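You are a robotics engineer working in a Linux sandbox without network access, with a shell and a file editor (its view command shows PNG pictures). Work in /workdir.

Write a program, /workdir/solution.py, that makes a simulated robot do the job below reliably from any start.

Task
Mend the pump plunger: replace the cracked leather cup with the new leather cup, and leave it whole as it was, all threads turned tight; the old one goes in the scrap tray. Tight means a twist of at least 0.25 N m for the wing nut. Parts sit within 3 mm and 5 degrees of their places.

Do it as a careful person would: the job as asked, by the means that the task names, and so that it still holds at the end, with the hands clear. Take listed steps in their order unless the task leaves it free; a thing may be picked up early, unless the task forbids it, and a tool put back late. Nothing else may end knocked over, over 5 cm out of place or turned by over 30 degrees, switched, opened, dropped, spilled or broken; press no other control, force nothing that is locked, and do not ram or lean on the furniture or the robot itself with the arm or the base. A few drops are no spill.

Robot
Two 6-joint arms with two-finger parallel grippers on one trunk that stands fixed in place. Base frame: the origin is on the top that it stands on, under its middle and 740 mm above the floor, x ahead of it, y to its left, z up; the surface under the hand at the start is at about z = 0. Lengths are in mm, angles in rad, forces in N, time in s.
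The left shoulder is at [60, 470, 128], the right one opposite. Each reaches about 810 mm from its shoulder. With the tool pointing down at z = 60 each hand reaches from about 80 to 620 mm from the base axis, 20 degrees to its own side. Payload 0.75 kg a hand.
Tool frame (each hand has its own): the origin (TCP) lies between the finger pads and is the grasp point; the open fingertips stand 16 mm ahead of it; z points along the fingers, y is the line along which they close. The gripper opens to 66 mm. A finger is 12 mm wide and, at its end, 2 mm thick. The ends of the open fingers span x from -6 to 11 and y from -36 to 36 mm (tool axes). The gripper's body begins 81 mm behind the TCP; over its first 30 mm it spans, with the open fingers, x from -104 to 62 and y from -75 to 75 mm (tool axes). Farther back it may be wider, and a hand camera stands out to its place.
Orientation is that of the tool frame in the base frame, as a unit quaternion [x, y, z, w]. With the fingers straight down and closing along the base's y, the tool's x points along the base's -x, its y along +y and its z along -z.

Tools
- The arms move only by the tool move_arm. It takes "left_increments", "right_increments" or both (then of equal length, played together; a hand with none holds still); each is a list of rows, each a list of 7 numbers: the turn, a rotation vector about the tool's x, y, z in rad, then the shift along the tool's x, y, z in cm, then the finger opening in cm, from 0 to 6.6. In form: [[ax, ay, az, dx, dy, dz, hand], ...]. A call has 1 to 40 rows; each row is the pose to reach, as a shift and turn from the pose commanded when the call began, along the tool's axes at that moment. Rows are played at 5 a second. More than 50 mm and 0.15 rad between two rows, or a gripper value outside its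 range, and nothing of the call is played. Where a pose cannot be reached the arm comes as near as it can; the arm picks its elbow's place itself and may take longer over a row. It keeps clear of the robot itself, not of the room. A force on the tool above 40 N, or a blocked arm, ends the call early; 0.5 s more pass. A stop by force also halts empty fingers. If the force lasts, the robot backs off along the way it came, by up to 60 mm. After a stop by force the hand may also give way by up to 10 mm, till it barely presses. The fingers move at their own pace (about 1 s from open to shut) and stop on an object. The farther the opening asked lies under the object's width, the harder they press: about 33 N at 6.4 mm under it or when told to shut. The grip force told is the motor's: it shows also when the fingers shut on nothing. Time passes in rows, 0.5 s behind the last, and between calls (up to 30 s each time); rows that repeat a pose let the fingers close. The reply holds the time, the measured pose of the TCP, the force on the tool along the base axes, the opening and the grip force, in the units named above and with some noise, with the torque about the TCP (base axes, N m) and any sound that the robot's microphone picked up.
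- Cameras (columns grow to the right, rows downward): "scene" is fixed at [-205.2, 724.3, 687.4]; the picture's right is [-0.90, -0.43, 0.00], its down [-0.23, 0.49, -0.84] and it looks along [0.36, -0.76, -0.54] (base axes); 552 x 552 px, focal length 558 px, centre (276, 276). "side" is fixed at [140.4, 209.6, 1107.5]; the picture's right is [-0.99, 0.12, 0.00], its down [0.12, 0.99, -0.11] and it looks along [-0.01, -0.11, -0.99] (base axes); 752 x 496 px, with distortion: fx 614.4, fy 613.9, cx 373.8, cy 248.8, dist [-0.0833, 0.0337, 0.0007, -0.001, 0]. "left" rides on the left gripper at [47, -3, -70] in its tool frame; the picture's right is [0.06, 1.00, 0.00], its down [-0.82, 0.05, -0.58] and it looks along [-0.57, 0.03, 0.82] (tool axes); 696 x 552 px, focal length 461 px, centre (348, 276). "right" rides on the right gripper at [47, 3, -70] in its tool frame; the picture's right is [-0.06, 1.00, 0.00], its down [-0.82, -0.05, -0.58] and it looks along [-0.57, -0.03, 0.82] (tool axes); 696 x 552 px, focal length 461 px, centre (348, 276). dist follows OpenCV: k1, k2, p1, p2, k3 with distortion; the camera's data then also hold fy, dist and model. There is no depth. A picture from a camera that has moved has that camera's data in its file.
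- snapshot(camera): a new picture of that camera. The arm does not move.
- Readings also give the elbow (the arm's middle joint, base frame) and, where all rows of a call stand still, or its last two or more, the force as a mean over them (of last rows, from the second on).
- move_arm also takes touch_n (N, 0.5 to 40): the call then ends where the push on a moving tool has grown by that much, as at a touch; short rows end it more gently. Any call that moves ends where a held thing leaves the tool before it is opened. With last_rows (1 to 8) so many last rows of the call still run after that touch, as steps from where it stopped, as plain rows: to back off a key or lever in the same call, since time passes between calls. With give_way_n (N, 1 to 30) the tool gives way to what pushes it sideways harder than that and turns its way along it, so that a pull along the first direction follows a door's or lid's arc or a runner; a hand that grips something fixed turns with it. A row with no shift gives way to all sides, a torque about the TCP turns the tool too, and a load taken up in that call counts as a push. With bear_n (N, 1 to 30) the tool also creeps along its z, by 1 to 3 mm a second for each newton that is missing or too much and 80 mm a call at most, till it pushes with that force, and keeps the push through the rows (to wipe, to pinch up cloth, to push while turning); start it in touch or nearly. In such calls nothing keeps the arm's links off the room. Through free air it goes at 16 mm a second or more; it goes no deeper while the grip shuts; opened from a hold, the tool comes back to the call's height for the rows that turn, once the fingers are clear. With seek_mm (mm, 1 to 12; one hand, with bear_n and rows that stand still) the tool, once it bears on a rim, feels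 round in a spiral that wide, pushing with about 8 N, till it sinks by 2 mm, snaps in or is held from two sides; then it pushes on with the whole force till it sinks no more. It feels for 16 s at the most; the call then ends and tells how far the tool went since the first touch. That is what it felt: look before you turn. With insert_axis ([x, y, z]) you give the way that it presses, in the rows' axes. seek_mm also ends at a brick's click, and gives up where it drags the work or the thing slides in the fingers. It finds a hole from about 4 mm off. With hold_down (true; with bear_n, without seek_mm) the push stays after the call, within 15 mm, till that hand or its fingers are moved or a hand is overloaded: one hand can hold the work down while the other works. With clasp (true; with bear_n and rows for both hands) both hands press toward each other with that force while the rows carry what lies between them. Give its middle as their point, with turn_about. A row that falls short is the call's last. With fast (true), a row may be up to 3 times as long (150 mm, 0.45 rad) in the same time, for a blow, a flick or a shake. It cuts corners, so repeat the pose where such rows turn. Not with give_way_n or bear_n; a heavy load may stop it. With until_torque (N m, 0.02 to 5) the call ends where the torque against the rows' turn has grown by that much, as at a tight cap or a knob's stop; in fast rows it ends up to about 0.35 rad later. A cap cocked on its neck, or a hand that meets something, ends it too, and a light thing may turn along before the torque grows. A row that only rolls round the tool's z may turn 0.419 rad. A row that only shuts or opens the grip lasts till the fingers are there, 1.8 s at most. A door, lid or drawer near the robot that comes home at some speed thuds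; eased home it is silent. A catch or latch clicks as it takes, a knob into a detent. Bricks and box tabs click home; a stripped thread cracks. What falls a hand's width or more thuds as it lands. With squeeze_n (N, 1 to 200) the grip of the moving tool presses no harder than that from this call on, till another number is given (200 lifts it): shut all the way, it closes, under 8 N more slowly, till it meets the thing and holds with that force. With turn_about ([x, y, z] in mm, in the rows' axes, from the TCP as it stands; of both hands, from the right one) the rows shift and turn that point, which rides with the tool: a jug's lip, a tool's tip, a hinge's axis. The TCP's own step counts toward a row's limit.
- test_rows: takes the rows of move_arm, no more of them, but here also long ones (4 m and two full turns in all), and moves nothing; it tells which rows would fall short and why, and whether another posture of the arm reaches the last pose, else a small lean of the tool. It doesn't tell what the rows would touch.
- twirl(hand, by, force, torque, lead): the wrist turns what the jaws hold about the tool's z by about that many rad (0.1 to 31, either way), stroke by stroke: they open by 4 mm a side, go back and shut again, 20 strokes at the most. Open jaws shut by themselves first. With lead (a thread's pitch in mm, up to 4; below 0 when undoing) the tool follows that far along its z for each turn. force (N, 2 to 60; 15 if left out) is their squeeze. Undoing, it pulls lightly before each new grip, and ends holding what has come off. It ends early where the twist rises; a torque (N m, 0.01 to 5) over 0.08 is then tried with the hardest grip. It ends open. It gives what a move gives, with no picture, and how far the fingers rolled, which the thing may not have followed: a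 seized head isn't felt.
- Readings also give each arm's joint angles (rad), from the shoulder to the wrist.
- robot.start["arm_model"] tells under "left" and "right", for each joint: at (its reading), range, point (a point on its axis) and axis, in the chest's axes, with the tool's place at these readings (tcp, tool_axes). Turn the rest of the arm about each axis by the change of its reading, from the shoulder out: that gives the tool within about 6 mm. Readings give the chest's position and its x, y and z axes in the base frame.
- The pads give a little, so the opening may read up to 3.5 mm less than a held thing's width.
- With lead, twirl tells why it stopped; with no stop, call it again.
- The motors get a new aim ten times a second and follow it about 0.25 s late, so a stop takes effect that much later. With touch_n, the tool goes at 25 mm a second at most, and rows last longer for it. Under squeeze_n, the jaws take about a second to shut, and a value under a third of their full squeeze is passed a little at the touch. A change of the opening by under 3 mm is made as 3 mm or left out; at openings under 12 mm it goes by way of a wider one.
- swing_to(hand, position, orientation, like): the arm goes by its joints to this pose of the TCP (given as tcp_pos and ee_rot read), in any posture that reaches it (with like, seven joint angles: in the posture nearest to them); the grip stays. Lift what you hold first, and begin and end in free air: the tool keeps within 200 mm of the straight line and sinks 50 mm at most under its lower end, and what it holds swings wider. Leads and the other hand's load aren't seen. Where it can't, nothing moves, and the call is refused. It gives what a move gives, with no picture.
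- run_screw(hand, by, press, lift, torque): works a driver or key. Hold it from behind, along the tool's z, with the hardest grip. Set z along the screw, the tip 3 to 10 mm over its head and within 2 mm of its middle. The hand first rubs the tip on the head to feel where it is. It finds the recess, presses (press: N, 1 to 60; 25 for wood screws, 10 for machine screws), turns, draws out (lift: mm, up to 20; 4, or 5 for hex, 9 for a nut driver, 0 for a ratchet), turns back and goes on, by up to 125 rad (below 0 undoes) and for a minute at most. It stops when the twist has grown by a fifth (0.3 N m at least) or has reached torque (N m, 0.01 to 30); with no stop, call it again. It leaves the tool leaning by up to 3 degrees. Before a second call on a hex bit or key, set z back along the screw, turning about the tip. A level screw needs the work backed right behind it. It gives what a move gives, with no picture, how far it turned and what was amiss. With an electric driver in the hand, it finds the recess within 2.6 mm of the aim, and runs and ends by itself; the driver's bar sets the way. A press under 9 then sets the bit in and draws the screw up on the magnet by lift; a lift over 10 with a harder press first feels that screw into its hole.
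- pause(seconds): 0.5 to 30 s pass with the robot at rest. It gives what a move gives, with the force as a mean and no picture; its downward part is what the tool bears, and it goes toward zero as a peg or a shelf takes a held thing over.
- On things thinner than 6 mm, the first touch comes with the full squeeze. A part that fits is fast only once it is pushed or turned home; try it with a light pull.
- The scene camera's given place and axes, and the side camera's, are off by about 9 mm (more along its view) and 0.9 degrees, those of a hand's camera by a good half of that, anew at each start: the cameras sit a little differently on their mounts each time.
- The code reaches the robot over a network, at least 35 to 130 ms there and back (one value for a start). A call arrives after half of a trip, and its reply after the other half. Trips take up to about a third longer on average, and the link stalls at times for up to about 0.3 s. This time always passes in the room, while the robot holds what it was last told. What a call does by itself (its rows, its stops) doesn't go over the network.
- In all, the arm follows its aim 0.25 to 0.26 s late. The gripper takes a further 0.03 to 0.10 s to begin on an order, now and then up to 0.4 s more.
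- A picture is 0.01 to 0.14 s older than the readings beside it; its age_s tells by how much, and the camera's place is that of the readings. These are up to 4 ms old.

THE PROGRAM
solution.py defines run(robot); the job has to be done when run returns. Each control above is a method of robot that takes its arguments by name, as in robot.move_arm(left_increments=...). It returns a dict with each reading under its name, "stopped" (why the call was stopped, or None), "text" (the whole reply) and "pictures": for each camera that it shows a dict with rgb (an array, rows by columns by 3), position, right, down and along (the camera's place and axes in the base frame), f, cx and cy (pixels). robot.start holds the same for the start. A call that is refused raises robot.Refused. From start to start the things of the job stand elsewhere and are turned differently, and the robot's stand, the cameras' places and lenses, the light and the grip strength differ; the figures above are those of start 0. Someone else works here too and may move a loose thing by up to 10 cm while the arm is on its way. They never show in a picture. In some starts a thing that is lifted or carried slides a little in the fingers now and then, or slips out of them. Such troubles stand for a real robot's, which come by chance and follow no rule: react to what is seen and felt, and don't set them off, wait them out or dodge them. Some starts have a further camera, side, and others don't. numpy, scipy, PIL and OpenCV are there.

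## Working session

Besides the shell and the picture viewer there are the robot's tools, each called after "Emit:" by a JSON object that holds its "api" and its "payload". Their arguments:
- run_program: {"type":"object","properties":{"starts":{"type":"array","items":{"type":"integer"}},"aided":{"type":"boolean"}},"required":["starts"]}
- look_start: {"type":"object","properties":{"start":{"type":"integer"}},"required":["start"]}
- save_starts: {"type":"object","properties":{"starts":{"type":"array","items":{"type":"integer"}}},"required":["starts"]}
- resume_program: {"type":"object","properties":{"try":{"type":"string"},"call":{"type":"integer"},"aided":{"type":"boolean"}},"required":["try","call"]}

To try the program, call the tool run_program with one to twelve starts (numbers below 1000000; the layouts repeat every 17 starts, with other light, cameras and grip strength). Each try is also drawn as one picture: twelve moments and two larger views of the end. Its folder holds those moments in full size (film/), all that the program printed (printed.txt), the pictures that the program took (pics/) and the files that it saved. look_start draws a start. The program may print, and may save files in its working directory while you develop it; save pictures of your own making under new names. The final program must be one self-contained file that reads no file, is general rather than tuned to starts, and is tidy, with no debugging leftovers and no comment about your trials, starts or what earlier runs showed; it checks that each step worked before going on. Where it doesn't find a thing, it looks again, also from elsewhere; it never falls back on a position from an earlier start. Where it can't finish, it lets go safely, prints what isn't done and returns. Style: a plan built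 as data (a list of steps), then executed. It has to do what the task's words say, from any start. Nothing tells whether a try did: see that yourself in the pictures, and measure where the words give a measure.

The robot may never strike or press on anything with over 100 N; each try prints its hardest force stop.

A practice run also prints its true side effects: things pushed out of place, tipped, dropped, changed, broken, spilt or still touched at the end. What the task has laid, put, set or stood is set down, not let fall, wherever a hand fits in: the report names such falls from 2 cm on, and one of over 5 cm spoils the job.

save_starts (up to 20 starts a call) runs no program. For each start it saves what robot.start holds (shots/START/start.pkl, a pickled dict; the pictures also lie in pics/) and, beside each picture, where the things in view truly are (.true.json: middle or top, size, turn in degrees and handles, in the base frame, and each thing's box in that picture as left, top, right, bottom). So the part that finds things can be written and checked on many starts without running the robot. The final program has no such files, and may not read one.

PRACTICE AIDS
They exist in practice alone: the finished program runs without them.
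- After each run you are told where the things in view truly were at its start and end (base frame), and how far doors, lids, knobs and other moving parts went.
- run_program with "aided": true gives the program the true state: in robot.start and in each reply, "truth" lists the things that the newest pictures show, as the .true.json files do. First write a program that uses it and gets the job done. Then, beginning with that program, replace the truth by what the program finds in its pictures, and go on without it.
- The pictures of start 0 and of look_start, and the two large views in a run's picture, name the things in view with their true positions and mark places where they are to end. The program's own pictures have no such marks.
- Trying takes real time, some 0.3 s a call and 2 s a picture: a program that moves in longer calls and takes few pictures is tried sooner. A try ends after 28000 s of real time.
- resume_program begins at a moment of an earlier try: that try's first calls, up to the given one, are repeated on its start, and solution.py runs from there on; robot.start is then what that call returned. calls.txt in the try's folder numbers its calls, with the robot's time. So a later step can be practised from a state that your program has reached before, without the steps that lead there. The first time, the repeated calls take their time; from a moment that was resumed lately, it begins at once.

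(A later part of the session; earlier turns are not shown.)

```bash
cd /workdir && cat src/c_view.py src/d_arm.py
```

```text
# ---------------------------------------------------------------- pictures

class Lens:
    def __init__(self, picture):
        self.focus = np.array([picture["f"], picture.get("fy") or picture["f"]], float)
        self.centre = np.array([picture["cx"], picture["cy"]], float) - 0.5
        self.dist = picture.get("dist")

    def bend(self, xy):
        if self.dist is None:
            return xy
        k1, k2, p1, p2, k3 = self.dist
        x, y = xy[..., 0], xy[..., 1]
        rr = np.minimum(x * x + y * y, 1.0)
        gain = 1 + rr * (k1 + rr * (k2 + rr * k3))
        return np.stack([x * gain + 2 * p1 * x * y + p2 * (rr + 2 * x * x),
                         y * gain + 2 * p2 * x * y + p1 * (rr + 2 * y * y)], -1)

    def project(self, pose, points):
        local = (points - pose[1]) @ pose[0]
        return self.centre + self.focus * self.bend(local[..., :2] / np.maximum(local[..., 2:], 5))

    def rays(self, pixels):
        bent = xy = (np.asarray(pixels, float) - self.centre) / self.focus
        for _ in range(0 if self.dist is None else 5):
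            xy = xy + bent - self.bend(xy)
        return np.concatenate([xy, np.ones_like(xy[..., :1])], -1)


class Edges:
    """Outline points of a model, each with the edge pixel found for it."""

    def __init__(self, points, pixels, normals, solid, sought):
        self.points, self.pixels, self.normals = points, pixels, normals
        self.solid, self.sought = solid, sought
        self.weights = np.full(len(points), 60 / max(len(points), 15))

    def gaps(self, lens, pose, points=None):
        points = self.points if points is None else points
        return ((lens.project(pose, points) - self.pixels) * self.normals).sum(1)


class View:
    """A picture and the best known pose of its camera."""

    def __init__(self, picture):
        self.rgb = np.asarray(picture["rgb"])
        self.lens = Lens(picture)
        axes = np.column_stack([picture["right"], picture["down"], picture["along"]])
        self.pose = Rotation.from_matrix(axes).as_matrix(), np.array(picture["position"], float)
        self.size = np.array(self.rgb.shape[1::-1])
        self.hidden = np.zeros(self.rgb.shape[:2], bool)

    def project(self, points):
        return self.lens.project(self.pose, np.asarray(points, float))

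    def on_level(self, pixels, z):
        """Where the rays through these pixels meet the level z."""
        R, p = self.pose
        rays = self.lens.rays(pixels) @ R.T
        return p + rays * (z - p[2]) / np.minimum(rays[..., 2:], -1e-3)

    def sample(self, image, pixels, outside=0.0):
        return ndimage.map_coordinates(image, [pixels[..., 1], pixels[..., 0]], order=1, cval=outside)

    def shows(self, pixels, border=4):
        inside = ((pixels > border) & (pixels < self.size - 1 - border)).all(-1)
        spots = np.where(inside[..., None], pixels, 0).astype(int)
        return inside & ~self.hidden[spots[..., 1], spots[..., 0]]

    @cached_property
    def signals(self):
        r, g, b = cv2.split(self.rgb.astype(np.float32))
        total = r + g + b + 30
        maps = {"blue": 4 * np.clip((b - r) / total, -0.2, 0.05), "brass": (r + g - 2 * b) / 200,
                "dark": -np.log(total), "orange": 6 * (r - g) / total}
        return {name: cv2.GaussianBlur(m, (0, 0), 0.7) for name, m in maps.items()}

    def outline(self, shape, gap=5.0):
        """Visible points of each solid's outline: (solid, points, pixels, normals)."""
        hulls = []
        for points, _ in shape:
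            pixels = self.project(points)
            order = cv2.convexHull(pixels.astype(np.float32), returnPoints=False).ravel()
            corners = pixels[order]
            sides = np.roll(corners, -1, 0) - corners
            lengths = np.maximum(np.linalg.norm(sides, axis=1), 1e-9)
            hulls.append((order, corners, sides, lengths, sides[:, ::-1] * [1, -1] / lengths[:, None]))
        for i, ((points, colour), (order, corners, sides, lengths, normals)) in enumerate(zip(shape, hulls)):
            if colour is None or not 10 < lengths.sum() < 6000:
                continue
            ends = np.r_[0, np.cumsum(lengths)]
            along = np.linspace(0, ends[-1], max(30, int(ends[-1] / gap)), endpoint=False)
            k = np.searchsorted(ends, along, "right") - 1
            part = ((along - ends[k]) / lengths[k])[:, None]
            a, b = points[order[k]], points[np.roll(order, -1)[k]]
            depth_a, depth_b = [(end - self.pose[1]) @ self.pose[0][:, 2:] for end in (a, b)]
            spots = a + (b - a) * part * depth_a / (part * depth_a + (1 - part) * depth_b)
            pixels = self.project(spots)
            seen = self.shows(pixels)
            for j, (_, others, _, _, outward) in enumerate(hulls):
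                if j > i or (j < i and shape[j][1] == colour):
                    seen &= (pixels @ outward.T - (others * outward).sum(1)).max(1) > 3
            yield i, spots[seen], pixels[seen], normals[k][seen]

    def nearest_edge(self, colour, pixels, normals, reach):
        """Where the colour's signal falls most steeply along each normal."""
        steps = np.arange(-reach - 1, reach + 1.01, 0.5)
        line = np.clip(pixels[:, None] + normals[:, None] * steps[:, None], 0, self.size - 1)
        values = self.sample(self.signals[colour], line)
        fall, steps = values[:, :-2] - values[:, 2:], steps[1:-1]
        best = np.clip(np.argmax(fall * np.exp(-0.5 * (steps / reach) ** 2), 1), 1, len(steps) - 2)
        a, b, c = (fall[np.arange(len(best)), best + k] for k in (-1, 0, 1))
        shift = steps[best] + 0.5 * np.clip(0.5 * (a - c) / np.minimum(a - 2 * b + c, -1e-6), -1, 1)
        return pixels + normals * shift[:, None], b > 0.04

    def edges(self, shape, reach):
        found, sought = [(np.zeros((0, 3)), np.zeros((0, 2)), np.zeros((0, 2)), np.zeros(0, int))], 0
        for i, points, pixels, normals in self.outline(shape):
            sought += len(points)
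            if len(points):
                pixels, good = self.nearest_edge(shape[i][1], pixels, normals, reach)
                found.append((points[good], pixels[good], normals[good], np.full(good.sum(), i)))
        return Edges(*map(np.concatenate, zip(*found)), sought)

    def align(self, shape, sigma, pivot, reaches):
        """Shift and turn (about pivot) that lay the shape on the picture, and the share that fits."""
        def moved(x, points):
            return (points - pivot) @ turn(x[3:]).T + pivot + x[:3]

        x = np.zeros(6)
        for reach in reaches:
            edges = self.edges([(moved(x, points), colour) for points, colour in shape], reach)
            if len(edges.points) < 12:
                return x, 0.0
            points = (edges.points - pivot - x[:3]) @ turn(x[3:]) + pivot
            scale = max(reach / 4, 0.6)
            x = robust_fit(lambda y: (edges.gaps(self.lens, self.pose, moved(y, points)), edges.weights),
                           x, sigma, np.zeros(6), scale, 3)
        return x, np.sum(abs(edges.gaps(self.lens, self.pose, moved(x, points))) < 1.2) / edges.sought


# ---------------------------------------------------------------- an arm

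JOINTS = [0, 1, 3, 4, 5, 6]
# Spread of an arm's unknown errors: joint offsets, sag of shoulder and elbow
# per N m, turn and shift of the camera's mount, shift of the whole arm.
ERROR_SPREAD = np.r_[np.array([1, 1, 1, 2.5, 2.5, 2.5, 0.12, 0.12, 0.35, 0.35, 0.35]) * DEG, 4, 4, 4, 1, 1, 1]
FRICTION = np.array([0.15, 0.65, 0.45, 0.25, 0.25, 0.1]) * DEG


class Arm:
    """One arm. Its poses are true ones: readings corrected by what its camera has seen."""

    def __init__(self, robot, side):
        self.robot, self.side = robot, side
        start = robot.start
        model = start["arm_model"][side]
        chest = np.array(start["chest position"], float)
        self.zero = np.array(model["at"])[JOINTS]
        self.limits = np.array(model["range"])[JOINTS]
        self.points = np.array(model["point"])[JOINTS] + chest
        self.axes = np.array(model["axis"])[JOINTS]
        self.axes /= np.linalg.norm(self.axes, axis=1)[:, None]
        self.tool = Rotation.from_matrix(np.transpose(model["tool_axes"])).as_matrix(), model["tcp"] + chest
        self.shoulder = self.points[1]
        self.sense = -np.sign(self.axes[5] @ self.tool[0][:, 2])
        self.errors = np.zeros(len(ERROR_SPREAD))
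        sign = 1 if side == "left" else -1
        axes = [[0.06 * sign, 0.9982, 0], [-0.8167, 0.0492 * sign, -0.575], [-0.574, 0.0345 * sign, 0.8182]]
        self.mount = Rotation.from_matrix(np.transpose(axes)).as_matrix(), np.array([47.2, -2.87 * sign, -70.2])
        self.read(start)
        self.aim = self.q.copy()
        self.grip = self.opening
        self.lag = np.column_stack([np.zeros(6), FRICTION])
        self.lag_doubt = np.array([np.diag([0.4 * DEG, 0.4 * f]) ** 2 for f in FRICTION])
        self.camera_offsets = []
        self.sightings = []
        self.finger_edges = []

    # -- kinematics

    def chain(self, q):
        R, shift, points, axes = np.eye(3), np.zeros(3), [], []
        for axis, point, angle in zip(self.axes, self.points, q - self.zero):
            points.append(R @ point + shift)
            axes.append(R @ axis)
            step = turn(axis * angle)
            shift = R @ (point - step @ point) + shift
            R = R @ step
        return R @ self.tool[0], R @ self.tool[1] + shift, np.array(points), np.array(axes)

    def jacobian(self, q):
        R, p, points, axes = self.chain(q)
        return R, p, np.vstack([axes.T, np.cross(axes, p - points).T])

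    def joints_for(self, R, p, q):
        """Joint angles near q that give this pose by the arm's own model, or None."""
        q = q.copy()
        for _ in range(40):
            R_now, p_now, J = self.jacobian(q)
            step = np.linalg.lstsq(J, np.r_[turn_of(R @ R_now.T), p - p_now], rcond=None)[0]
            q += step * min(1, 0.3 / max(abs(step).max(), 1e-9))
            if abs(step).max() < 1e-6:
                return q if np.all((q > self.limits[:, 0]) & (q < self.limits[:, 1])) else None
        return None

    def bent(self, q, errors):
        """How far each joint truly stands from its reading."""
        _, _, points, axes = self.chain(q)
        levers = [np.cross(points[4] - points[j], -UP) @ axes[j] for j in (1, 2)]
        loads = np.array(levers) * [0.015, 0.014] - [6.0, 4.3] * np.sign(levers)
        return errors[:6] + np.r_[0, errors[6:8] * loads, 0, 0, 0]

    def tool_pose(self, q, errors):
        R, p = self.chain(q + self.bent(q, errors))[:2]
        return R, p + errors[14:17]

    def camera_mount(self, errors):
        return turn(errors[8:11]) @ self.mount[0], self.mount[1] + errors[11:14]

    def camera_pose(self, q, errors):
        R, p = self.tool_pose(q, errors)
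        R_mount, p_mount = self.camera_mount(errors)
        return R @ R_mount, p + R @ p_mount

    def readings_for(self, R, p, near):
        """The joint readings at which the tool truly has this pose, or None."""
        q = self.joints_for(R, p - self.errors[14:17], near)
        return None if q is None else q - self.bent(q, self.errors)

    @property
    def pose(self):
        return self.tool_pose(self.q, self.errors)

    @property
    def position(self):
        return self.pose[1]

    @property
    def yaw(self):
        return bearing(self.pose[0][:, 0])

    # -- readings

    def read(self, reply):
        self.reply = reply
        self.opening = reply[self.side + "_opening"]
        self.squeeze = reply[self.side + "_grasp_force"]
        self.force = np.array(reply[self.side + "_ft_force"], float)
        self.moment = np.array(reply[self.side + "_moment"], float)
        self.read_pose = (Rotation.from_quat(reply[self.side + "_ee_rot"]).as_matrix(),
                          np.array(reply[self.side + "_tcp_pos"], float))
        q = np.array(reply[self.side + "_joint angles"])[JOINTS]
        R, p, J = self.jacobian(q)
        noise = np.array([6e-4] * 3 + [0.08] * 3 + [6e-4] * 6)
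        gaps = np.r_[turn_of(self.read_pose[0] @ R.T), self.read_pose[1] - p, np.zeros(6)]
        self.q = q + np.linalg.lstsq(np.vstack([J, np.eye(6)]) / noise[:, None], gaps / noise, rcond=None)[0]

    def look(self):
        view = View(self.robot.snapshot(camera=self.side)["pictures"][self.side])
        R = view.pose[0] @ self.mount[0].T
        p = view.pose[1] - R @ self.mount[1]
        self.camera_offsets.append(p - self.read_pose[1])
        q = self.joints_for(R, p - np.median(self.camera_offsets, 0), self.q)
        self.q = view.q = self.q if q is None else q
        view.opening = self.opening
        if not self.finger_edges and self.opening > 50:
            self.sight_fingers(view)
        self.place_camera(view)
        return view

    def place_camera(self, view):
        view.pose = self.camera_pose(view.q, self.errors)
        view.tool = self.tool_pose(view.q, self.errors)
        mask = np.zeros(view.hidden.shape, np.uint8)
        for corners in fingers(view.opening):
            pixels = view.lens.project(self.camera_mount(self.errors), corners)
            outer, inner = pixels[0] - pixels[1], pixels[3] - pixels[2]
            side = 0 if outer[0] < 0 else view.size[0]
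            root = pixels[1] + outer * min(1.0, (pixels[0, 1] - pixels[1, 1]) / outer[1])
            polygon = [(side, min(root[1], 290)), root, pixels[1], pixels[2], pixels[2] + 3 * inner, (side, 2000)]
            cv2.fillPoly(mask, [np.round(polygon).astype(np.int32)], 1)
        view.hidden = cv2.dilate(mask, np.ones((9, 9), np.uint8)) > 0

    # -- calibration

    def sight_fingers(self, view):
        """Find where the camera sits on the hand from the fingers' outline."""
        points, ways = [], []
        for corners, side in zip(fingers(view.opening), (-1, 1)):
            for a, b, first, last, count in ((1, 0, 0.05, 0.5, 25), (1, 2, 0.2, 0.8, 8), (2, 3, 0.05, 0.8, 25)):
                points += [corners[a] + (corners[b] - corners[a]) * t for t in np.linspace(first, last, count)]
                ways += [(corners[b] - corners[a]) * side * (1 if b == 0 else -1)] * count
        points, ways = np.array(points), np.array(ways)

        def outline(mount):
            pixels = view.lens.project(mount, points)
            along = view.lens.project(mount, points + 0.01 * ways) - pixels
            return pixels, along[:, ::-1] * [1, -1] / np.linalg.norm(along, axis=1)[:, None]

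        dark = cv2.GaussianBlur(np.minimum(view.signals["dark"], -5.0), (0, 0), 2)
        pixels, normals = outline(self.mount)
        shifts = np.mgrid[-14:14.1:1, -14:14.1:1, -16:16.1:2].reshape(3, -1).T
        pixels = view.lens.project(self.mount, points[::3] - shifts[:, None])
        contrast = (view.sample(dark, pixels - 6 * normals[::3], -5.5)
                    - view.sample(dark, pixels + 6 * normals[::3], -5.5))
        errors = self.errors.copy()
        errors[11:14] = shifts[np.clip(contrast, -0.3, 0.3).sum(1).argmax()]
        for reach in (12, 6, 3):
            pixels, normals = outline(self.camera_mount(errors))
            pixels, good = view.nearest_edge("dark", pixels, normals, reach)
            good &= view.shows(pixels)
            edges = Edges(points[good], pixels[good], normals[good], None, len(points))
            errors = robust_fit(lambda e: (edges.gaps(view.lens, self.camera_mount(e)), edges.weights),
                                errors, ERROR_SPREAD, np.zeros(len(errors)), reach / 4)
        if np.sum(abs(edges.gaps(view.lens, self.camera_mount(errors))) < 1) > 0.6 * len(points):
            self.finger_edges.append((view.lens, edges))
            self.errors[8:14] = errors[8:14]

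    def calibrate(self, vise):
        """Fit the arm's errors, and the vise's place while that is free, to all sightings."""
        count = len(self.errors)

        def residuals(x):
            errors, R, p = x[:count], turn(UP * x[-1]), np.r_[x[count:-1], 0]
            parts = [(edges.gaps(lens, self.camera_mount(errors)), edges.weights) for lens, edges in self.finger_edges]
            parts += [(edges.gaps(lens, self.camera_pose(q, errors), edges.points @ R.T + p), edges.weights)
                      for lens, q, edges in self.sightings]
            return tuple(map(np.concatenate, zip(*parts)))

        start = np.r_[self.errors, vise.position[:2], vise.yaw]
        spread = np.r_[ERROR_SPREAD, np.array([40, 40, 0.3]) * (1 if vise.owner is self else 1e-3)]
        centre = np.r_[np.zeros(count), start[count:]]
        for scale in (30, 5, 1):
            start = robust_fit(residuals, start, spread, centre, scale, 2)
        self.errors = start[:count]
        if vise.owner is self:
            vise.position, vise.yaw = np.r_[start[count:-1], 0], start[-1]

    # -- motion

    def play(self, aims, grip=None, **options):
        """One call through these commanded joint angles."""
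        self.grip = self.grip if grip is None else grip
        R0, p0 = self.chain(self.aim)[:2]
        rows = []
        for q in aims:
            R, p = self.chain(q)[:2]
            rows.append([float(v) for v in (*turn_of(R0.T @ R), *(R0.T @ (p - p0) / 10), self.grip / 10)])
        reply = self.robot.move_arm(**{self.side + "_increments": rows}, **options)
        self.read(reply)
        if reply["stopped"] or "bear_n" in options or "give_way_n" in options:
            self.aim = self.q + self.lag[:, 0]
            self.lag_doubt[:, 0, 0] += (0.6 * DEG) ** 2
        else:
            self.aim = np.array(aims[-1])
        return reply

    def spin(self, angle, step=0.4, **options):
        """Turn the wrist alone, anticlockwise as seen from above."""
        count = int(np.ceil(abs(angle) / step))
        rows = [[0, 0, -float(angle) * k / count, 0, 0, 0, self.grip / 10] for k in range(1, count + 1)]
        reply = self.robot.move_arm(**{self.side + "_increments": rows}, **options)
        self.read(reply)
        self.aim[5] = self.q[5] if reply["stopped"] else self.aim[5] + self.sense * angle
        return reply

    def path(self, waypoints, step):
        """Joint readings along straight lines through these (yaw, position) pairs."""
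        path, q = [], self.q
        yaw, p = self.yaw, self.position
        for to_yaw, to_p in waypoints:
            sweep = wrap(to_yaw - yaw)
            for change in sorted((sweep, sweep - 2 * np.pi * np.sign(sweep)), key=abs):
                count = int(max(1, np.ceil(np.linalg.norm(to_p - p) / step), np.ceil(abs(change) / 0.125)))
                leg = [q]
                for t in np.arange(1, count + 1) / count:
                    if leg[-1] is not None:
                        leg.append(self.readings_for(downward(yaw + change * t), p + (to_p - p) * t, leg[-1]))
                if leg[-1] is not None:
                    break
            else:
                raise Trouble("out of the %s arm's reach: %s" % (self.side, np.round(to_p)))
            path += leg[1:]
            q, yaw, p = leg[-1], to_yaw, to_p
        return path

    def follow(self, path, grip=None, rest=1, free=True, **options):
        """Go through these joint readings, each joint led by the lag that its friction gives it."""
        aims, before, lead = [], self.q, self.aim - self.q
        way = np.zeros(6)
        for q in path:
            moving = abs(q - before) > 0.06 * DEG
            way = np.where(moving, np.sign(q - before), way)
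            wanted = self.lag[:, 0] + way * self.lag[:, 1]
            stuck = free & (len(path) == 1) & (way * (lead - wanted) > 0)
            aims.append(q + np.where(stuck, lead, wanted))
            before = np.where(moving, q, before)
        start = self.q
        aims += [aims[-1]] * rest
        for first in range(0, len(aims), 40):
            reply = self.play(aims[first:first + 40], grip, **options)
            if reply["stopped"]:
                return reply
        if free:
            self.learn_lag(np.where(abs(self.q - start) > 0.15 * DEG, way, 0))
        return reply

    def learn_lag(self, way):
        """Per joint, filter the steady lag and the friction's share of it."""
        for j in np.flatnonzero(way):
            h = np.array([1, way[j]])
            doubt = self.lag_doubt[j] + np.diag([0.06 * DEG, 0.01 * DEG]) ** 2
            gain = doubt @ h / (h @ doubt @ h + (0.15 * DEG) ** 2)
            self.lag[j] += gain * (self.aim[j] - self.q[j] - h @ self.lag[j])
            self.lag[j, 1] = np.clip(self.lag[j, 1], 0.3 * FRICTION[j], 3 * FRICTION[j])
            self.lag_doubt[j] = doubt - np.outer(gain, h @ doubt)

    def move(self, *waypoints, step=30.0, **options):
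        return self.follow(self.path(waypoints, step), **options)

    def settle(self, yaw, p, level=0.6, height=1.5, tries=6):
        """Correct the resting pose till it is this near; tells whether it got there."""
        for left in range(tries, -1, -1):
            if apart(self.position, p) < level and abs(self.position[2] - p[2]) < height:
                return True
            if left:
                self.move((yaw, p), rest=0)
        return False
```

```bash
cd /workdir && cat dev/mk.sh dev/devlog.py dev/e4.py dev/e6.py
```

```text
#!/bin/bash
cd /workdir; cat src/*.py dev/devlog.py "$@" > solution.py; python3 -c "import ast;ast.parse(open('solution.py').read())"

# ================= development only
import pickle as _pk, time as _tm
np.set_printoptions(precision=2, suppress=True, linewidth=220)
_OUT=open('out.txt','w'); _REC=[]
def log(*a): print(*a,file=_OUT,flush=True)
class Spy:
    def __init__(s,robot): s.r=robot; s.start=robot.start; s.Refused=robot.Refused; s.n=0; s.truth={}; s.keep(robot.start); _REC.append(('start',{},s.slim(robot.start)))
    def keep(s,r):
        for t in r.get('truth') or []: s.truth[t['name']]=t
    def slim(s,r):
        r=dict(r)
        if r.get('pictures'): r['pictures']={k:{**p,'rgb':cv2.imencode('.png',p['rgb'])[1]} for k,p in r['pictures'].items()}
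        return r
    def __getattr__(s,name):
        def f(**kw):
            s.n+=1
            try: r=getattr(s.r,name)(**kw)
            except s.Refused as e: log('#%d REFUSED'%s.n,name,e); raise
            s.keep(r); _REC.append((name,kw,s.slim(r)))
            extra=[l for l in r['text'].split('\n') if not l.startswith(('left_','right_','chest','clock','left joints','right joints','taken'))]
            if extra or r.get('stopped'): log('#%d'%s.n,name,'t=%s'%r.get('clock'),'|'.join(extra))
            return r
        return f
    def save(s): _pk.dump(_REC,open('rec.pkl','wb'))
class Vise:
    def __init__(s,p,yaw): s.position=p; s.yaw=yaw; s.owner=None; s.stack=['cracked cup','plate','collar','nut']
    def shape(s,wings=np.pi/2):
        sh=list(VISE)
        for n in s.stack: sh+=placed(SHAPES[n],turn(UP*wings),UP*SEAT[n])
        return sh+STUD_END
def sight(A,V,first=False):
    v=A.look(); R=turn(UP*V.yaw); sh=placed(V.shape(),R,V.position); piv=V.position+UP*120
    if first:
        best=(0,None)
        for dx in(-15,0,15):
            for dy in(-15,0,15):
                x,fit=v.align(placed(sh,np.eye(3),np.array([dx,dy,0])),[20,20,10,.07,.07,.07],piv+[dx,dy,0],(24,16,10,6,3))
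                if fit>best[0]: best=(fit,x+[dx,dy,0,0,0,0])
        fit,x=best
    else: x,fit=v.align(sh,[5,5,5,.03,.03,.03],piv,(16,10,6,3))
    log('sight',x[:3],x[3:]/DEG,round(fit,2))
    if fit>.6:
        Q=turn(x[3:]); R2=Q@R; p2=Q@(V.position-piv)+piv+x[:3]
        e=v.edges(placed(V.shape(),R2,p2),2.5); e.points=(e.points-p2)@R2
        A.sightings.append((v.lens,v.q,e)); A.calibrate(V); A.place_camera(v)
        log('  cal',A.errors[:11]/DEG,A.errors[11:],V.position,V.yaw/DEG)
    return v
def st(A,t=''):
    R,p=A.pose; log(t,'#%d'%A.robot.n,'p',p-V.position,'tilt',R[:2,2]/DEG,'yaw %.1f'%(A.yaw/DEG),'q6 %.2f'%A.q[5],'F',A.force,'M',A.moment,'open',A.opening,A.squeeze)
def prelude(robot):
    global V
    th=robot.truth; c=at_height(th['wing nut']['centre'],0)
    side='left' if c[1]>0 else 'right'; sg=1 if side=='left' else -1
    O=Arm(robot,'right' if sg>0 else 'left'); A=Arm(robot,side)
    V=Vise(c,(th['cracked leather cup']['yaw']+90)*DEG); V.owner=A
    O.move((np.pi,np.array([300,-430*sg,325.])))
    y0=bearing(A.shoulder-c)
    for k,(dy,back,z) in enumerate([(0,70,260),(sg*1.2,60,220),(-sg*.9,60,220),(0,30,205)]):
        A.move((y0+dy,at_height(V.position+heading(y0+dy)*back,z))); st(A); sight(A,V,k==0)
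    return A,V,y0
def run(robot):
    robot=Spy(robot)
    try: run2(robot)
    finally: robot.save()
TN={'nut':'wing nut','collar':'spacer collar','plate':'follower plate','cracked cup':'cracked leather cup','new cup':'new leather cup'}
def run2(robot):
    A,V,y0=prelude(robot)
    c0=at_height(robot.truth['wing nut']['centre'],0)
    def tr(n):
        t=robot.truth[TN[n]]; log('   truth',n,np.array(t['centre'])-c0,t['yaw'],t['tilt'],t['foot_top_z'])
    w=robot.truth['wing nut']['yaw']*DEG+22.5*DEG; yaw=y0+wrap(w-y0,np.pi)
    if wrap(yaw-y0)>-.3: yaw-=np.pi
    def tcp(z,p=None): return at_height(V.position if p is None else p,z+16)
    A.move((yaw,tcp(185)),grip=66); A.settle(yaw,tcp(185))
    z=152.5
    A.move((yaw,tcp(z)),step=10); A.settle(yaw,tcp(z)); st(A,'down')
    for k in range(24):
        A.play([A.aim],grip=0); 
        if k==0:
            st(A,'shut')
            for j in range(4): A.spin(.05); st(A,'break')
            A.spin(np.pi-.2)
        else: A.spin(np.pi)
        z+=.875
        if k>=9:
            h=A.position[2]; st(A,'turned')
            A.move((yaw+np.pi,tcp(z+9)),free=False,step=3); st(A,'pulled')
            if A.position[2]-h>5: break
            A.move((yaw+np.pi,tcp(z)),free=False)
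        A.play([A.aim],grip=66); A.spin(-np.pi); A.settle(yaw,tcp(z),level=1,tries=2)
        if k in(0,5,9): A.look(); tr('nut')
    log('off after',k+1); V.stack.remove('nut')
    u=heading(y0); v=heading(y0-np.pi/2)
    spots={'nut':V.position+u*150+v*60,'collar':V.position+u*220+v*0,'plate':V.position+u*220+v*80,'cracked cup':V.position+u*140+v*150}
    def down(n,yaw):
        p=spots[n]
        A.move((A.yaw,at_height(A.position,215))); A.look(); tr(n)
        A.move((yaw,at_height(p,215)),(yaw,tcp(40,p))); A.look()
        A.move((yaw,tcp(10,p)),step=10); st(A,'near table')
        A.move((yaw,tcp(-3,p)),step=2,free=False); st(A,'on table'); A.look(); tr(n)
        A.move((yaw,A.position),free=False,rest=0); A.play([A.aim],grip=66); st(A,'opened')
        A.move((yaw,tcp(40,p)),step=15); A.look(); tr(n)
        A.move((yaw,tcp(100,p+heading(yaw)*40))); A.look()
        A.move((yaw,tcp(200,p)))
    down('nut',y0)
    for n,sq in(('collar',20),('plate',20),('cracked cup',12)):
        A.move((y0,tcp(200)+u*20)); A.look()
        A.move((y0,tcp(180))); A.settle(y0,tcp(180)); A.move((y0,tcp(SEAT[n]+2.5)),step=10); A.settle(y0,tcp(SEAT[n]+2.5)); st(A,'at '+n); A.look()
        A.play([A.aim],grip=0,squeeze_n=sq); st(A,'shut'); A.look()
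        A.move((y0,tcp(175)),step=6,free=False); st(A,'lifted'); V.stack.remove(n)
        down(n,y0)
    for dy,back,z in((0,20,216),(0,60,216),(1,60,190)):
        A.move((y0+dy,at_height(V.position+heading(y0+dy)*back,z))); A.look()
    robot.snapshot(camera='scene'); robot.snapshot(camera='side')
    _pk.dump(({k:v for k,v in A.__dict__.items() if k!='robot'},V.position,V.yaw,spots,y0),open('state.pkl','wb')) if False else None
    spots['new cup']=at_height(robot.truth['new leather cup']['centre'],0)-c0+V.position
    for n,sq in(('new cup',12),('plate',20),('collar',20),('nut',200)):
        p=spots[n]; yw=y0 if n!='new cup' else bearing(V.position-p)
        A.move((yw,tcp(200,p)),(yw,tcp(45,p)),grip=66); vw=A.look()
        if n in('new cup','plate'):
            x,fit=vw.align(placed(SHAPES[n],np.eye(3),p),[10,10,3,.01,.01,1e-4],p,(30,16,8,4,3)); log('align',n,x[:3],fit); p=p+x[:3]
        A.move((yw,tcp(25,p))); A.settle(yw,tcp(25,p)); A.move((yw,tcp(2.5+p[2],p)),step=8); A.settle(yw,tcp(2.5+p[2],p)); st(A,'at '+n); A.look()
        A.play([A.aim],grip=0,squeeze_n=sq); st(A,'shut'); 
        off=A.pose[0].T@(p-A.position); off[1]=0; log('off',off)
        A.move((yw,tcp(200,p))); A.look(); tr(n)
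        yw=y0 if n!='nut' else y0+np.pi/2
        def at(z): return at_height(V.position,z)-downward(yw)@off
        A.move((yw,at(205)-heading(yw)*20)); A.look()
        A.move((yw,at(170))); A.settle(yw,at(168),level=.4,tries=8); st(A,'hover'); A.look(); tr(n)
        A.move((yw,at(156)),step=2,free=False); st(A,'entered?'); A.look(); tr(n)
        if n=='nut': break
        if A.position[2]-at(156)[2]>4:
            A.play([A.aim]*5,bear_n=8,seek_mm=4); st(A,'sought'); A.look(); tr(n)
        A.move((yw,at(SEAT[n]-4)),step=5,free=False); st(A,'seated'); A.look(); tr(n)
        A.move((yw,A.position),free=False,rest=0); A.play([A.aim],grip=66)
        A.move((yw,tcp(200))); A.look(); tr(n)
    yaw=yw; z=A.position[2]-16
    for k in range(16):
        A.spin(-np.pi,until_torque=.3); st(A,'screwed'); 
        stop=A.reply['stopped']
        if k<3: A.look(); tr('nut')
        if stop: break
        z-=.875
        A.play([A.aim],grip=66); A.spin(np.pi); A.settle(yaw,tcp(z),level=1,tries=2); A.play([A.aim],grip=0)
    A.look(); tr('nut')
    for j in range(6): A.spin(-.04); st(A,'tight')
    A.look(); tr('nut')
    A.play([A.aim],grip=66); A.move((A.yaw,tcp(200))); A.look(); tr('nut')
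```

View /workdir/start0/pics/000_scene.png

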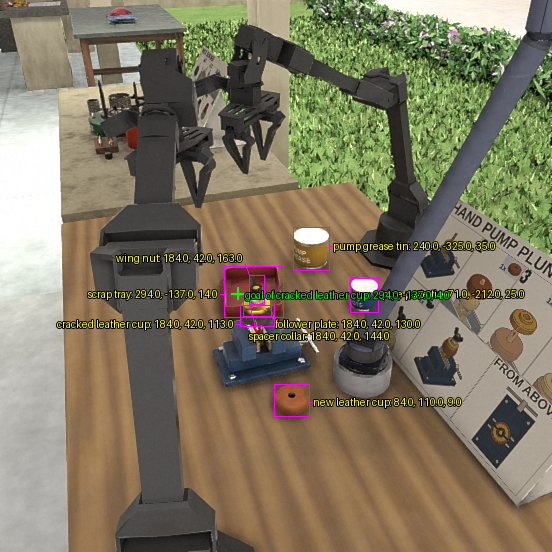

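```bash
cd /workdir && ls runs/008_start0 runs/008_start0/pics | head -120 | tr '\n' ' ' && cat dev/mont.py dev/zoom.py && grep -v "^#[0-9]* move_arm" runs/008_start0/out.txt | sed -n 1,45p | cut -c1-220
```

```text
runs/008_start0: calls.txt film film.png out.txt pics printed.txt rec.pkl solution.py  runs/008_start0/pics: 000_left.json 000_left.png 000_right.json 000_right.png 000_scene.json 000_scene.png 000_side.json 000_side.png 004_left.json 004_left.png 006_left.json 006_left.png 009_left.json 009_left.png 011_left.json 011_left.png 033_left.json 033_left.png 068_left.json 068_left.png 092_left.json 092_left.png 094_left.json 094_left.png 098_left.json 098_left.png 102_left.json 102_left.png 105_left.json 105_left.png 108_left.json 108_left.png 118_left.json 118_left.png 120_left.json 120_left.png 124_left.json 124_left.png 126_left.json 126_left.png 130_left.json 130_left.png 134_left.json 134_left.png 136_left.json 136_left.png 140_left.json 140_left.png 151_left.json 151_left.png 153_left.json 153_left.png 156_left.json 156_left.png 159_left.json 159_left.png 162_left.json 162_left.png 166_left.json 166_left.png 168_left.json 168_left.png 172_left.json 172_left.png 183_left.json 183_left.png 185_left.json 185_left.png 188_left.json 188_left.png 191_left.json 191_left.png 194_left.json 194_left.png 198_left.json 198_left.png 200_left.json 200_left.png 204_left.json 204_left.png 206_left.json 206_left.png 208_left.json 208_left.png 209_scene.json 209_scene.png 210_side.json 210_side.png 212_left.json 212_left.png 220_left.json 220_left.png 223_left.json 223_left.png 225_left.json 225_left.png 236_left.json 236_left.png 238_left.json 238_left.png 240_left.json 240_left.png 245_left.json 245_left.png 247_left.json 247_left.png 252_left.json 252_left.png 256_left.json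 import sys
from PIL import Image, ImageDraw
def mont(files,out,cols=3,scale=1.0,crop=None):
    ims=[]
    for f in files:
        im=Image.open(f).convert('RGB')
        if crop: im=im.crop(crop)
        im=im.resize((int(im.width*scale),int(im.height*scale)),Image.LANCZOS)
        ImageDraw.Draw(im).text((3,3),'/'.join(f.split('/')[-3:]).replace('/pics',''),fill=(255,255,0))
        ims.append(im)
    w=max(i.width for i in ims);h=max(i.height for i in ims)
    rows=(len(ims)+cols-1)//cols
    W=Image.new('RGB',(w*cols,h*rows))
    for j,im in enumerate(ims): W.paste(im,(w*(j%cols),h*(j//cols)))
    W.save(out)
if __name__=='__main__':
    out,cols,scale=sys.argv[1],int(sys.argv[2]),float(sys.argv[3])
    a=sys.argv[4:];crop=None
    if a[0].startswith('crop='): crop=tuple(map(int,a[0][5:].split(',')));a=a[1:]
    mont(a,out,cols,scale,crop)
import sys, pickle, numpy as np
from PIL import Image, ImageDraw
def zoom(rgb,box,s,grid=20):
    im=Image.fromarray(rgb).crop(box); im=im.resize((im.width*s,im.height*s),Image.BICUBIC); d=ImageDraw.Draw(im)
    if grid:
      for x in range(-(-box[0]//grid)*grid,box[2],grid):
        X=(x-box[0]+.5)*s; d.line([X,0,X,6],fill=(255,255,0)); d.text((X+2,6),str(x),fill=(255,255,0))
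      for y in range(-(-box[1]//grid)*grid,box[3],grid):
        Y=(y-box[1]+.5)*s; d.line([0,Y,6,Y],fill=(255,255,0)); d.text((8,Y-4),str(y),fill=(255,255,0))
        for x in range(-(-box[0]//grid)*grid,box[2],grid):
            X=(x-box[0]+.5)*s; d.ellipse([X-1,Y-1,X+1,Y+1],fill=(0,255,0))
    return im
def side(ims,out):
    W=Image.new('RGB',(sum(i.width for i in ims),max(i.height for i in ims)));x=0
    for i in ims: W.paste(i,(x,0));x+=i.width
    W.save(out)
 #2 p [-21.1   65.74 258.5 ] tilt [0.13 0.06] yaw 106.3 q6 0.01 F [ 2.2 -7.1  2.4] M [0.13 0.09 0.  ] open 66.0 0.1
sight [11.25  0.19 -0.84] [ 0.55 -2.76  1.31] 0.83
  cal [-0.02 -0.1  -0.06  2.77  0.34  0.01  0.    0.    0.06  0.   -0.  ] [ 0.01  0.04 -0.37  0.    0.    0.02] [178.84  39.18   0.  ] 226.0187357324548
 #4 p [-56.22   6.03 218.25] tilt [0.45 0.48] yaw 174.6 q6 1.33 F [-0.2  6.2 -2.7] M [0.15 0.04 0.02] open 66.0 0.0
sight [-2.34  1.11 -2.17] [0.3  0.12 0.21] 0.82
  cal [-0.01 -0.19 -0.26  2.31  0.39 -1.81 -0.06 -0.01  0.37  0.67 -0.21] [-3.39 -1.12  0.91  0.    0.   -0.25] [177.62  37.84   0.  ] 224.3402848604081
 #6 p [ 35.45  49.41 218.78] tilt [ 0.07 -0.06] yaw 54.9 q6 -0.96 F [ 3.  -8.   1.3] M [0.07 0.08 0.01] open 66.0 0.0
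sight [-0.06 -0.62 -0.15] [ 0.2  -0.49  0.02] 0.91
  cal [-0.    0.03 -0.43  2.35  0.44 -1.97 -0.04 -0.    0.43  0.56 -0.18] [-3.25 -1.02  0.97  0.    0.    0.14] [177.32  36.9    0.  ] 224.14867812010334
 #8 p [ -9.15  28.91 205.22] tilt [-0.32  0.17] yaw 105.9 q6 0.05 F [-0.7  1.3  1.5] M [ 0.1   0.08 -0.06] open 66.0 0.0
sight [ 0.47 -0.41 -0.76] [ 0.25 -0.04  0.08] 0.8
  cal [ 0.    0.02 -0.37  2.28  0.36 -1.57 -0.04  0.    0.54  0.56 -0.15] [-3.23 -0.89  0.89 -0.   -0.    0.39] [177.93  36.82   0.  ] 224.58207608917817
down #17 p [  0.34  -0.4  169.58] tilt [-0.1  -0.13] yaw -22.5 q6 -2.20 F [ 0.3 -2.   2.8] M [ 0.14 -0.02 -0.03] open 66.0 0.1
shut #18 p [  1.01   0.1  167.61] tilt [-0.13 -0.03] yaw -22.5 q6 -2.21 F [ 0.2 -0.5  5.5] M [0.15 0.03 0.02] open 21.4 33.2
break #19 p [  0.96   0.21 167.59] tilt [-0.2  -0.01] yaw -20.6 q6 -2.17 F [-0.9  4.   1.7] M [-0.04 -0.23 -0.06] open 21.4 32.9
break #20 p [  0.95   0.28 167.6 ] tilt [-0.22  0.04] yaw -17.5 q6 -2.12 F [-1.   4.  -0.5] M [-0.33  0.03 -0.06] open 21.4 33.2
break #21 p [  0.94   0.35 167.59] tilt [-0.16  0.07] yaw -14.7 q6 -2.07 F [-0.7  4.5  0.9] M [-0.35  0.07 -0.05] open 21.4 33.2
break #22 p [  1.04   0.27 167.64] tilt [-0.24  0.05] yaw -11.8 q6 -2.02 F [0.5 3.8 0.5] M [-0.37  0.04 -0.03] open 21.4 32.8
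   truth nut [  0.   0. 164.] -46.0 0 [151.0, 177.0]
   truth nut [  0.   0. 168.] 133.0 0 [155.0, 181.0]
turned #72 p [ -0.14   0.35 176.69] tilt [-0.01  0.63] yaw 157.1 q6 0.93 F [0.  4.6 1. ] M [-0.2   0.   -0.03] open 21.4 32.7
pulled #73 p [ -0.77   0.58 182.96] tilt [-0.42  0.71] yaw 157.3 q6 0.93 F [ -1.4   2.5 -10.6] M [-0.15 -0.02  0.  ] open 19.4 32.9
off after 10
   truth nut [  0.   0. 172.] 140.0 0 [159.0, 185.0]
near table #78 p [ 15.57 161.26  25.84] tilt [-0.11  0.08] yaw 106.6 q6 -0.14 F [ 0.4 -0.2  2. ] M [0.13 0.07 0.02] open 0.0 22.9
on table #79 p [ 15.76 160.34  15.9 ] tilt [-0.21  0.24] yaw 106.4 q6 -0.14 F [-1.4  0.8 14.9] M [ 0.21  0.13 -0.01] open 0.0 23.3
   truth nut [  0.   0. 172.] 140.0 0 [159.0, 185.0]
opened #82 p [ 16.07 159.83  18.35] tilt [ 0.05 -0.24] yaw 106.3 q6 -0.15 F [ 0.9 -2.1 -2.3] M [-0.12 -0.06 -0.02] open 66.0 0.1
   truth nut [  0.   0. 172.] 140.0 0 [159.0, 185.0]
at collar #97 p [  0.16  -0.39 156.41] tilt [-0.1   0.06] yaw 106.5 q6 0.05 F [ 0.7 -1.3  2.6] M [0.12 0.11 0.01] open 66.0 0.1
shut #99 p [  0.09   0.21 154.29] tilt [-0.16  0.29] yaw 106.5 q6 0.05 F [-0.5  2.1  2.9] M [-0.13  0.01  0.  ] open 23.3 18.7
lifted #101 p [ -0.5    0.09 184.3 ] tilt [-0.36  0.9 ] yaw 106.3 q6 0.04 F [ 0.7  0.3 -8.4] M [-0.16 -0.03  0.01] open 19.3 17.7
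   truth collar [  0.   0. 144.] 129.0 0 [138.0, 150.0]
near table #106 p [-61.45 211.33  26.22] tilt [-0.03  0.12] yaw 106.1 q6 0.06 F [ 1.4 -1.8  3.3] M [0.12 0.08 0.05] open 0.0 26.1
on table #107 p [-61.37 210.58  15.54] tilt [0.07 0.11] yaw 106.0 q6 0.06 F [-2.   5.6 23.1] M [0.22 0.11 0.03] open 0.0 25.8
   truth collar [  0.   0. 144.] 129.0 0 [138.0, 150.0]
opened #110 p [-61.62 209.48  17.52] tilt [ 0.2 -0.4] yaw 106.4 q6 0.07 F [ 0.   0.5 -0.1] M [-0.09  0.02  0.02] open 66.0 0.1
   truth collar [  0.   0. 144.] 129.0 0 [138.0, 150.0]
at plate #126 p [  0.     0.39 140.77] tilt [0.07 0.24] yaw 106.3 q6 0.05 F [-0.4  1.3 -1.4] M [ 0.16  0.03 -0.01] open 66.0 0.1
shut #128 p [  0.83  -0.92 140.92] tilt [ 0.15 -0.16] yaw 106.3 q6 0.05 F [ 0.  -1.7  0.4] M [ 0.03 -0.06 -0.03] open 44.9 18.9
lifted #130 p [  0.5   -1.97 171.87] tilt [-0.02  0.21] yaw 106.2 q6 0.04 F [-1.3  2.6  0.5] M [-0.07  0.06 -0.02] open 21.7 19.3
   truth plate [  1.   0. 130.] 126.0 0 [122.0, 138.0]
near table #135 p [ 14.47 233.34  26.82] tilt [ 0.34 -0.22] yaw 106.1 q6 -0.27 F [ 0.3 -1.6  3.1] M [0.13 0.05 0.03] open 0.0 18.6
on table #136 p [ 15.19 235.27  16.16] tilt [-0.13 -0.09] yaw 105.9 q6 -0.29 F [-2.5  3.5 20.5] M [ 0.21  0.14 -0.02] open 0.0 18.9
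   truth plate [  1.   0. 130.] 126.0 0 [122.0, 138.0]
```

```bash
cd /workdir && P=runs/008_start0/pics && python3 dev/mont.py v/m.png 3 0.75 $P/004_left.png $P/011_left.png $P/033_left.png $P/092_left.png $P/118_left.png $P/212_left.png $P/220_left.png $P/225_left.png $P/236_left.png
```

```text
(no output)
```

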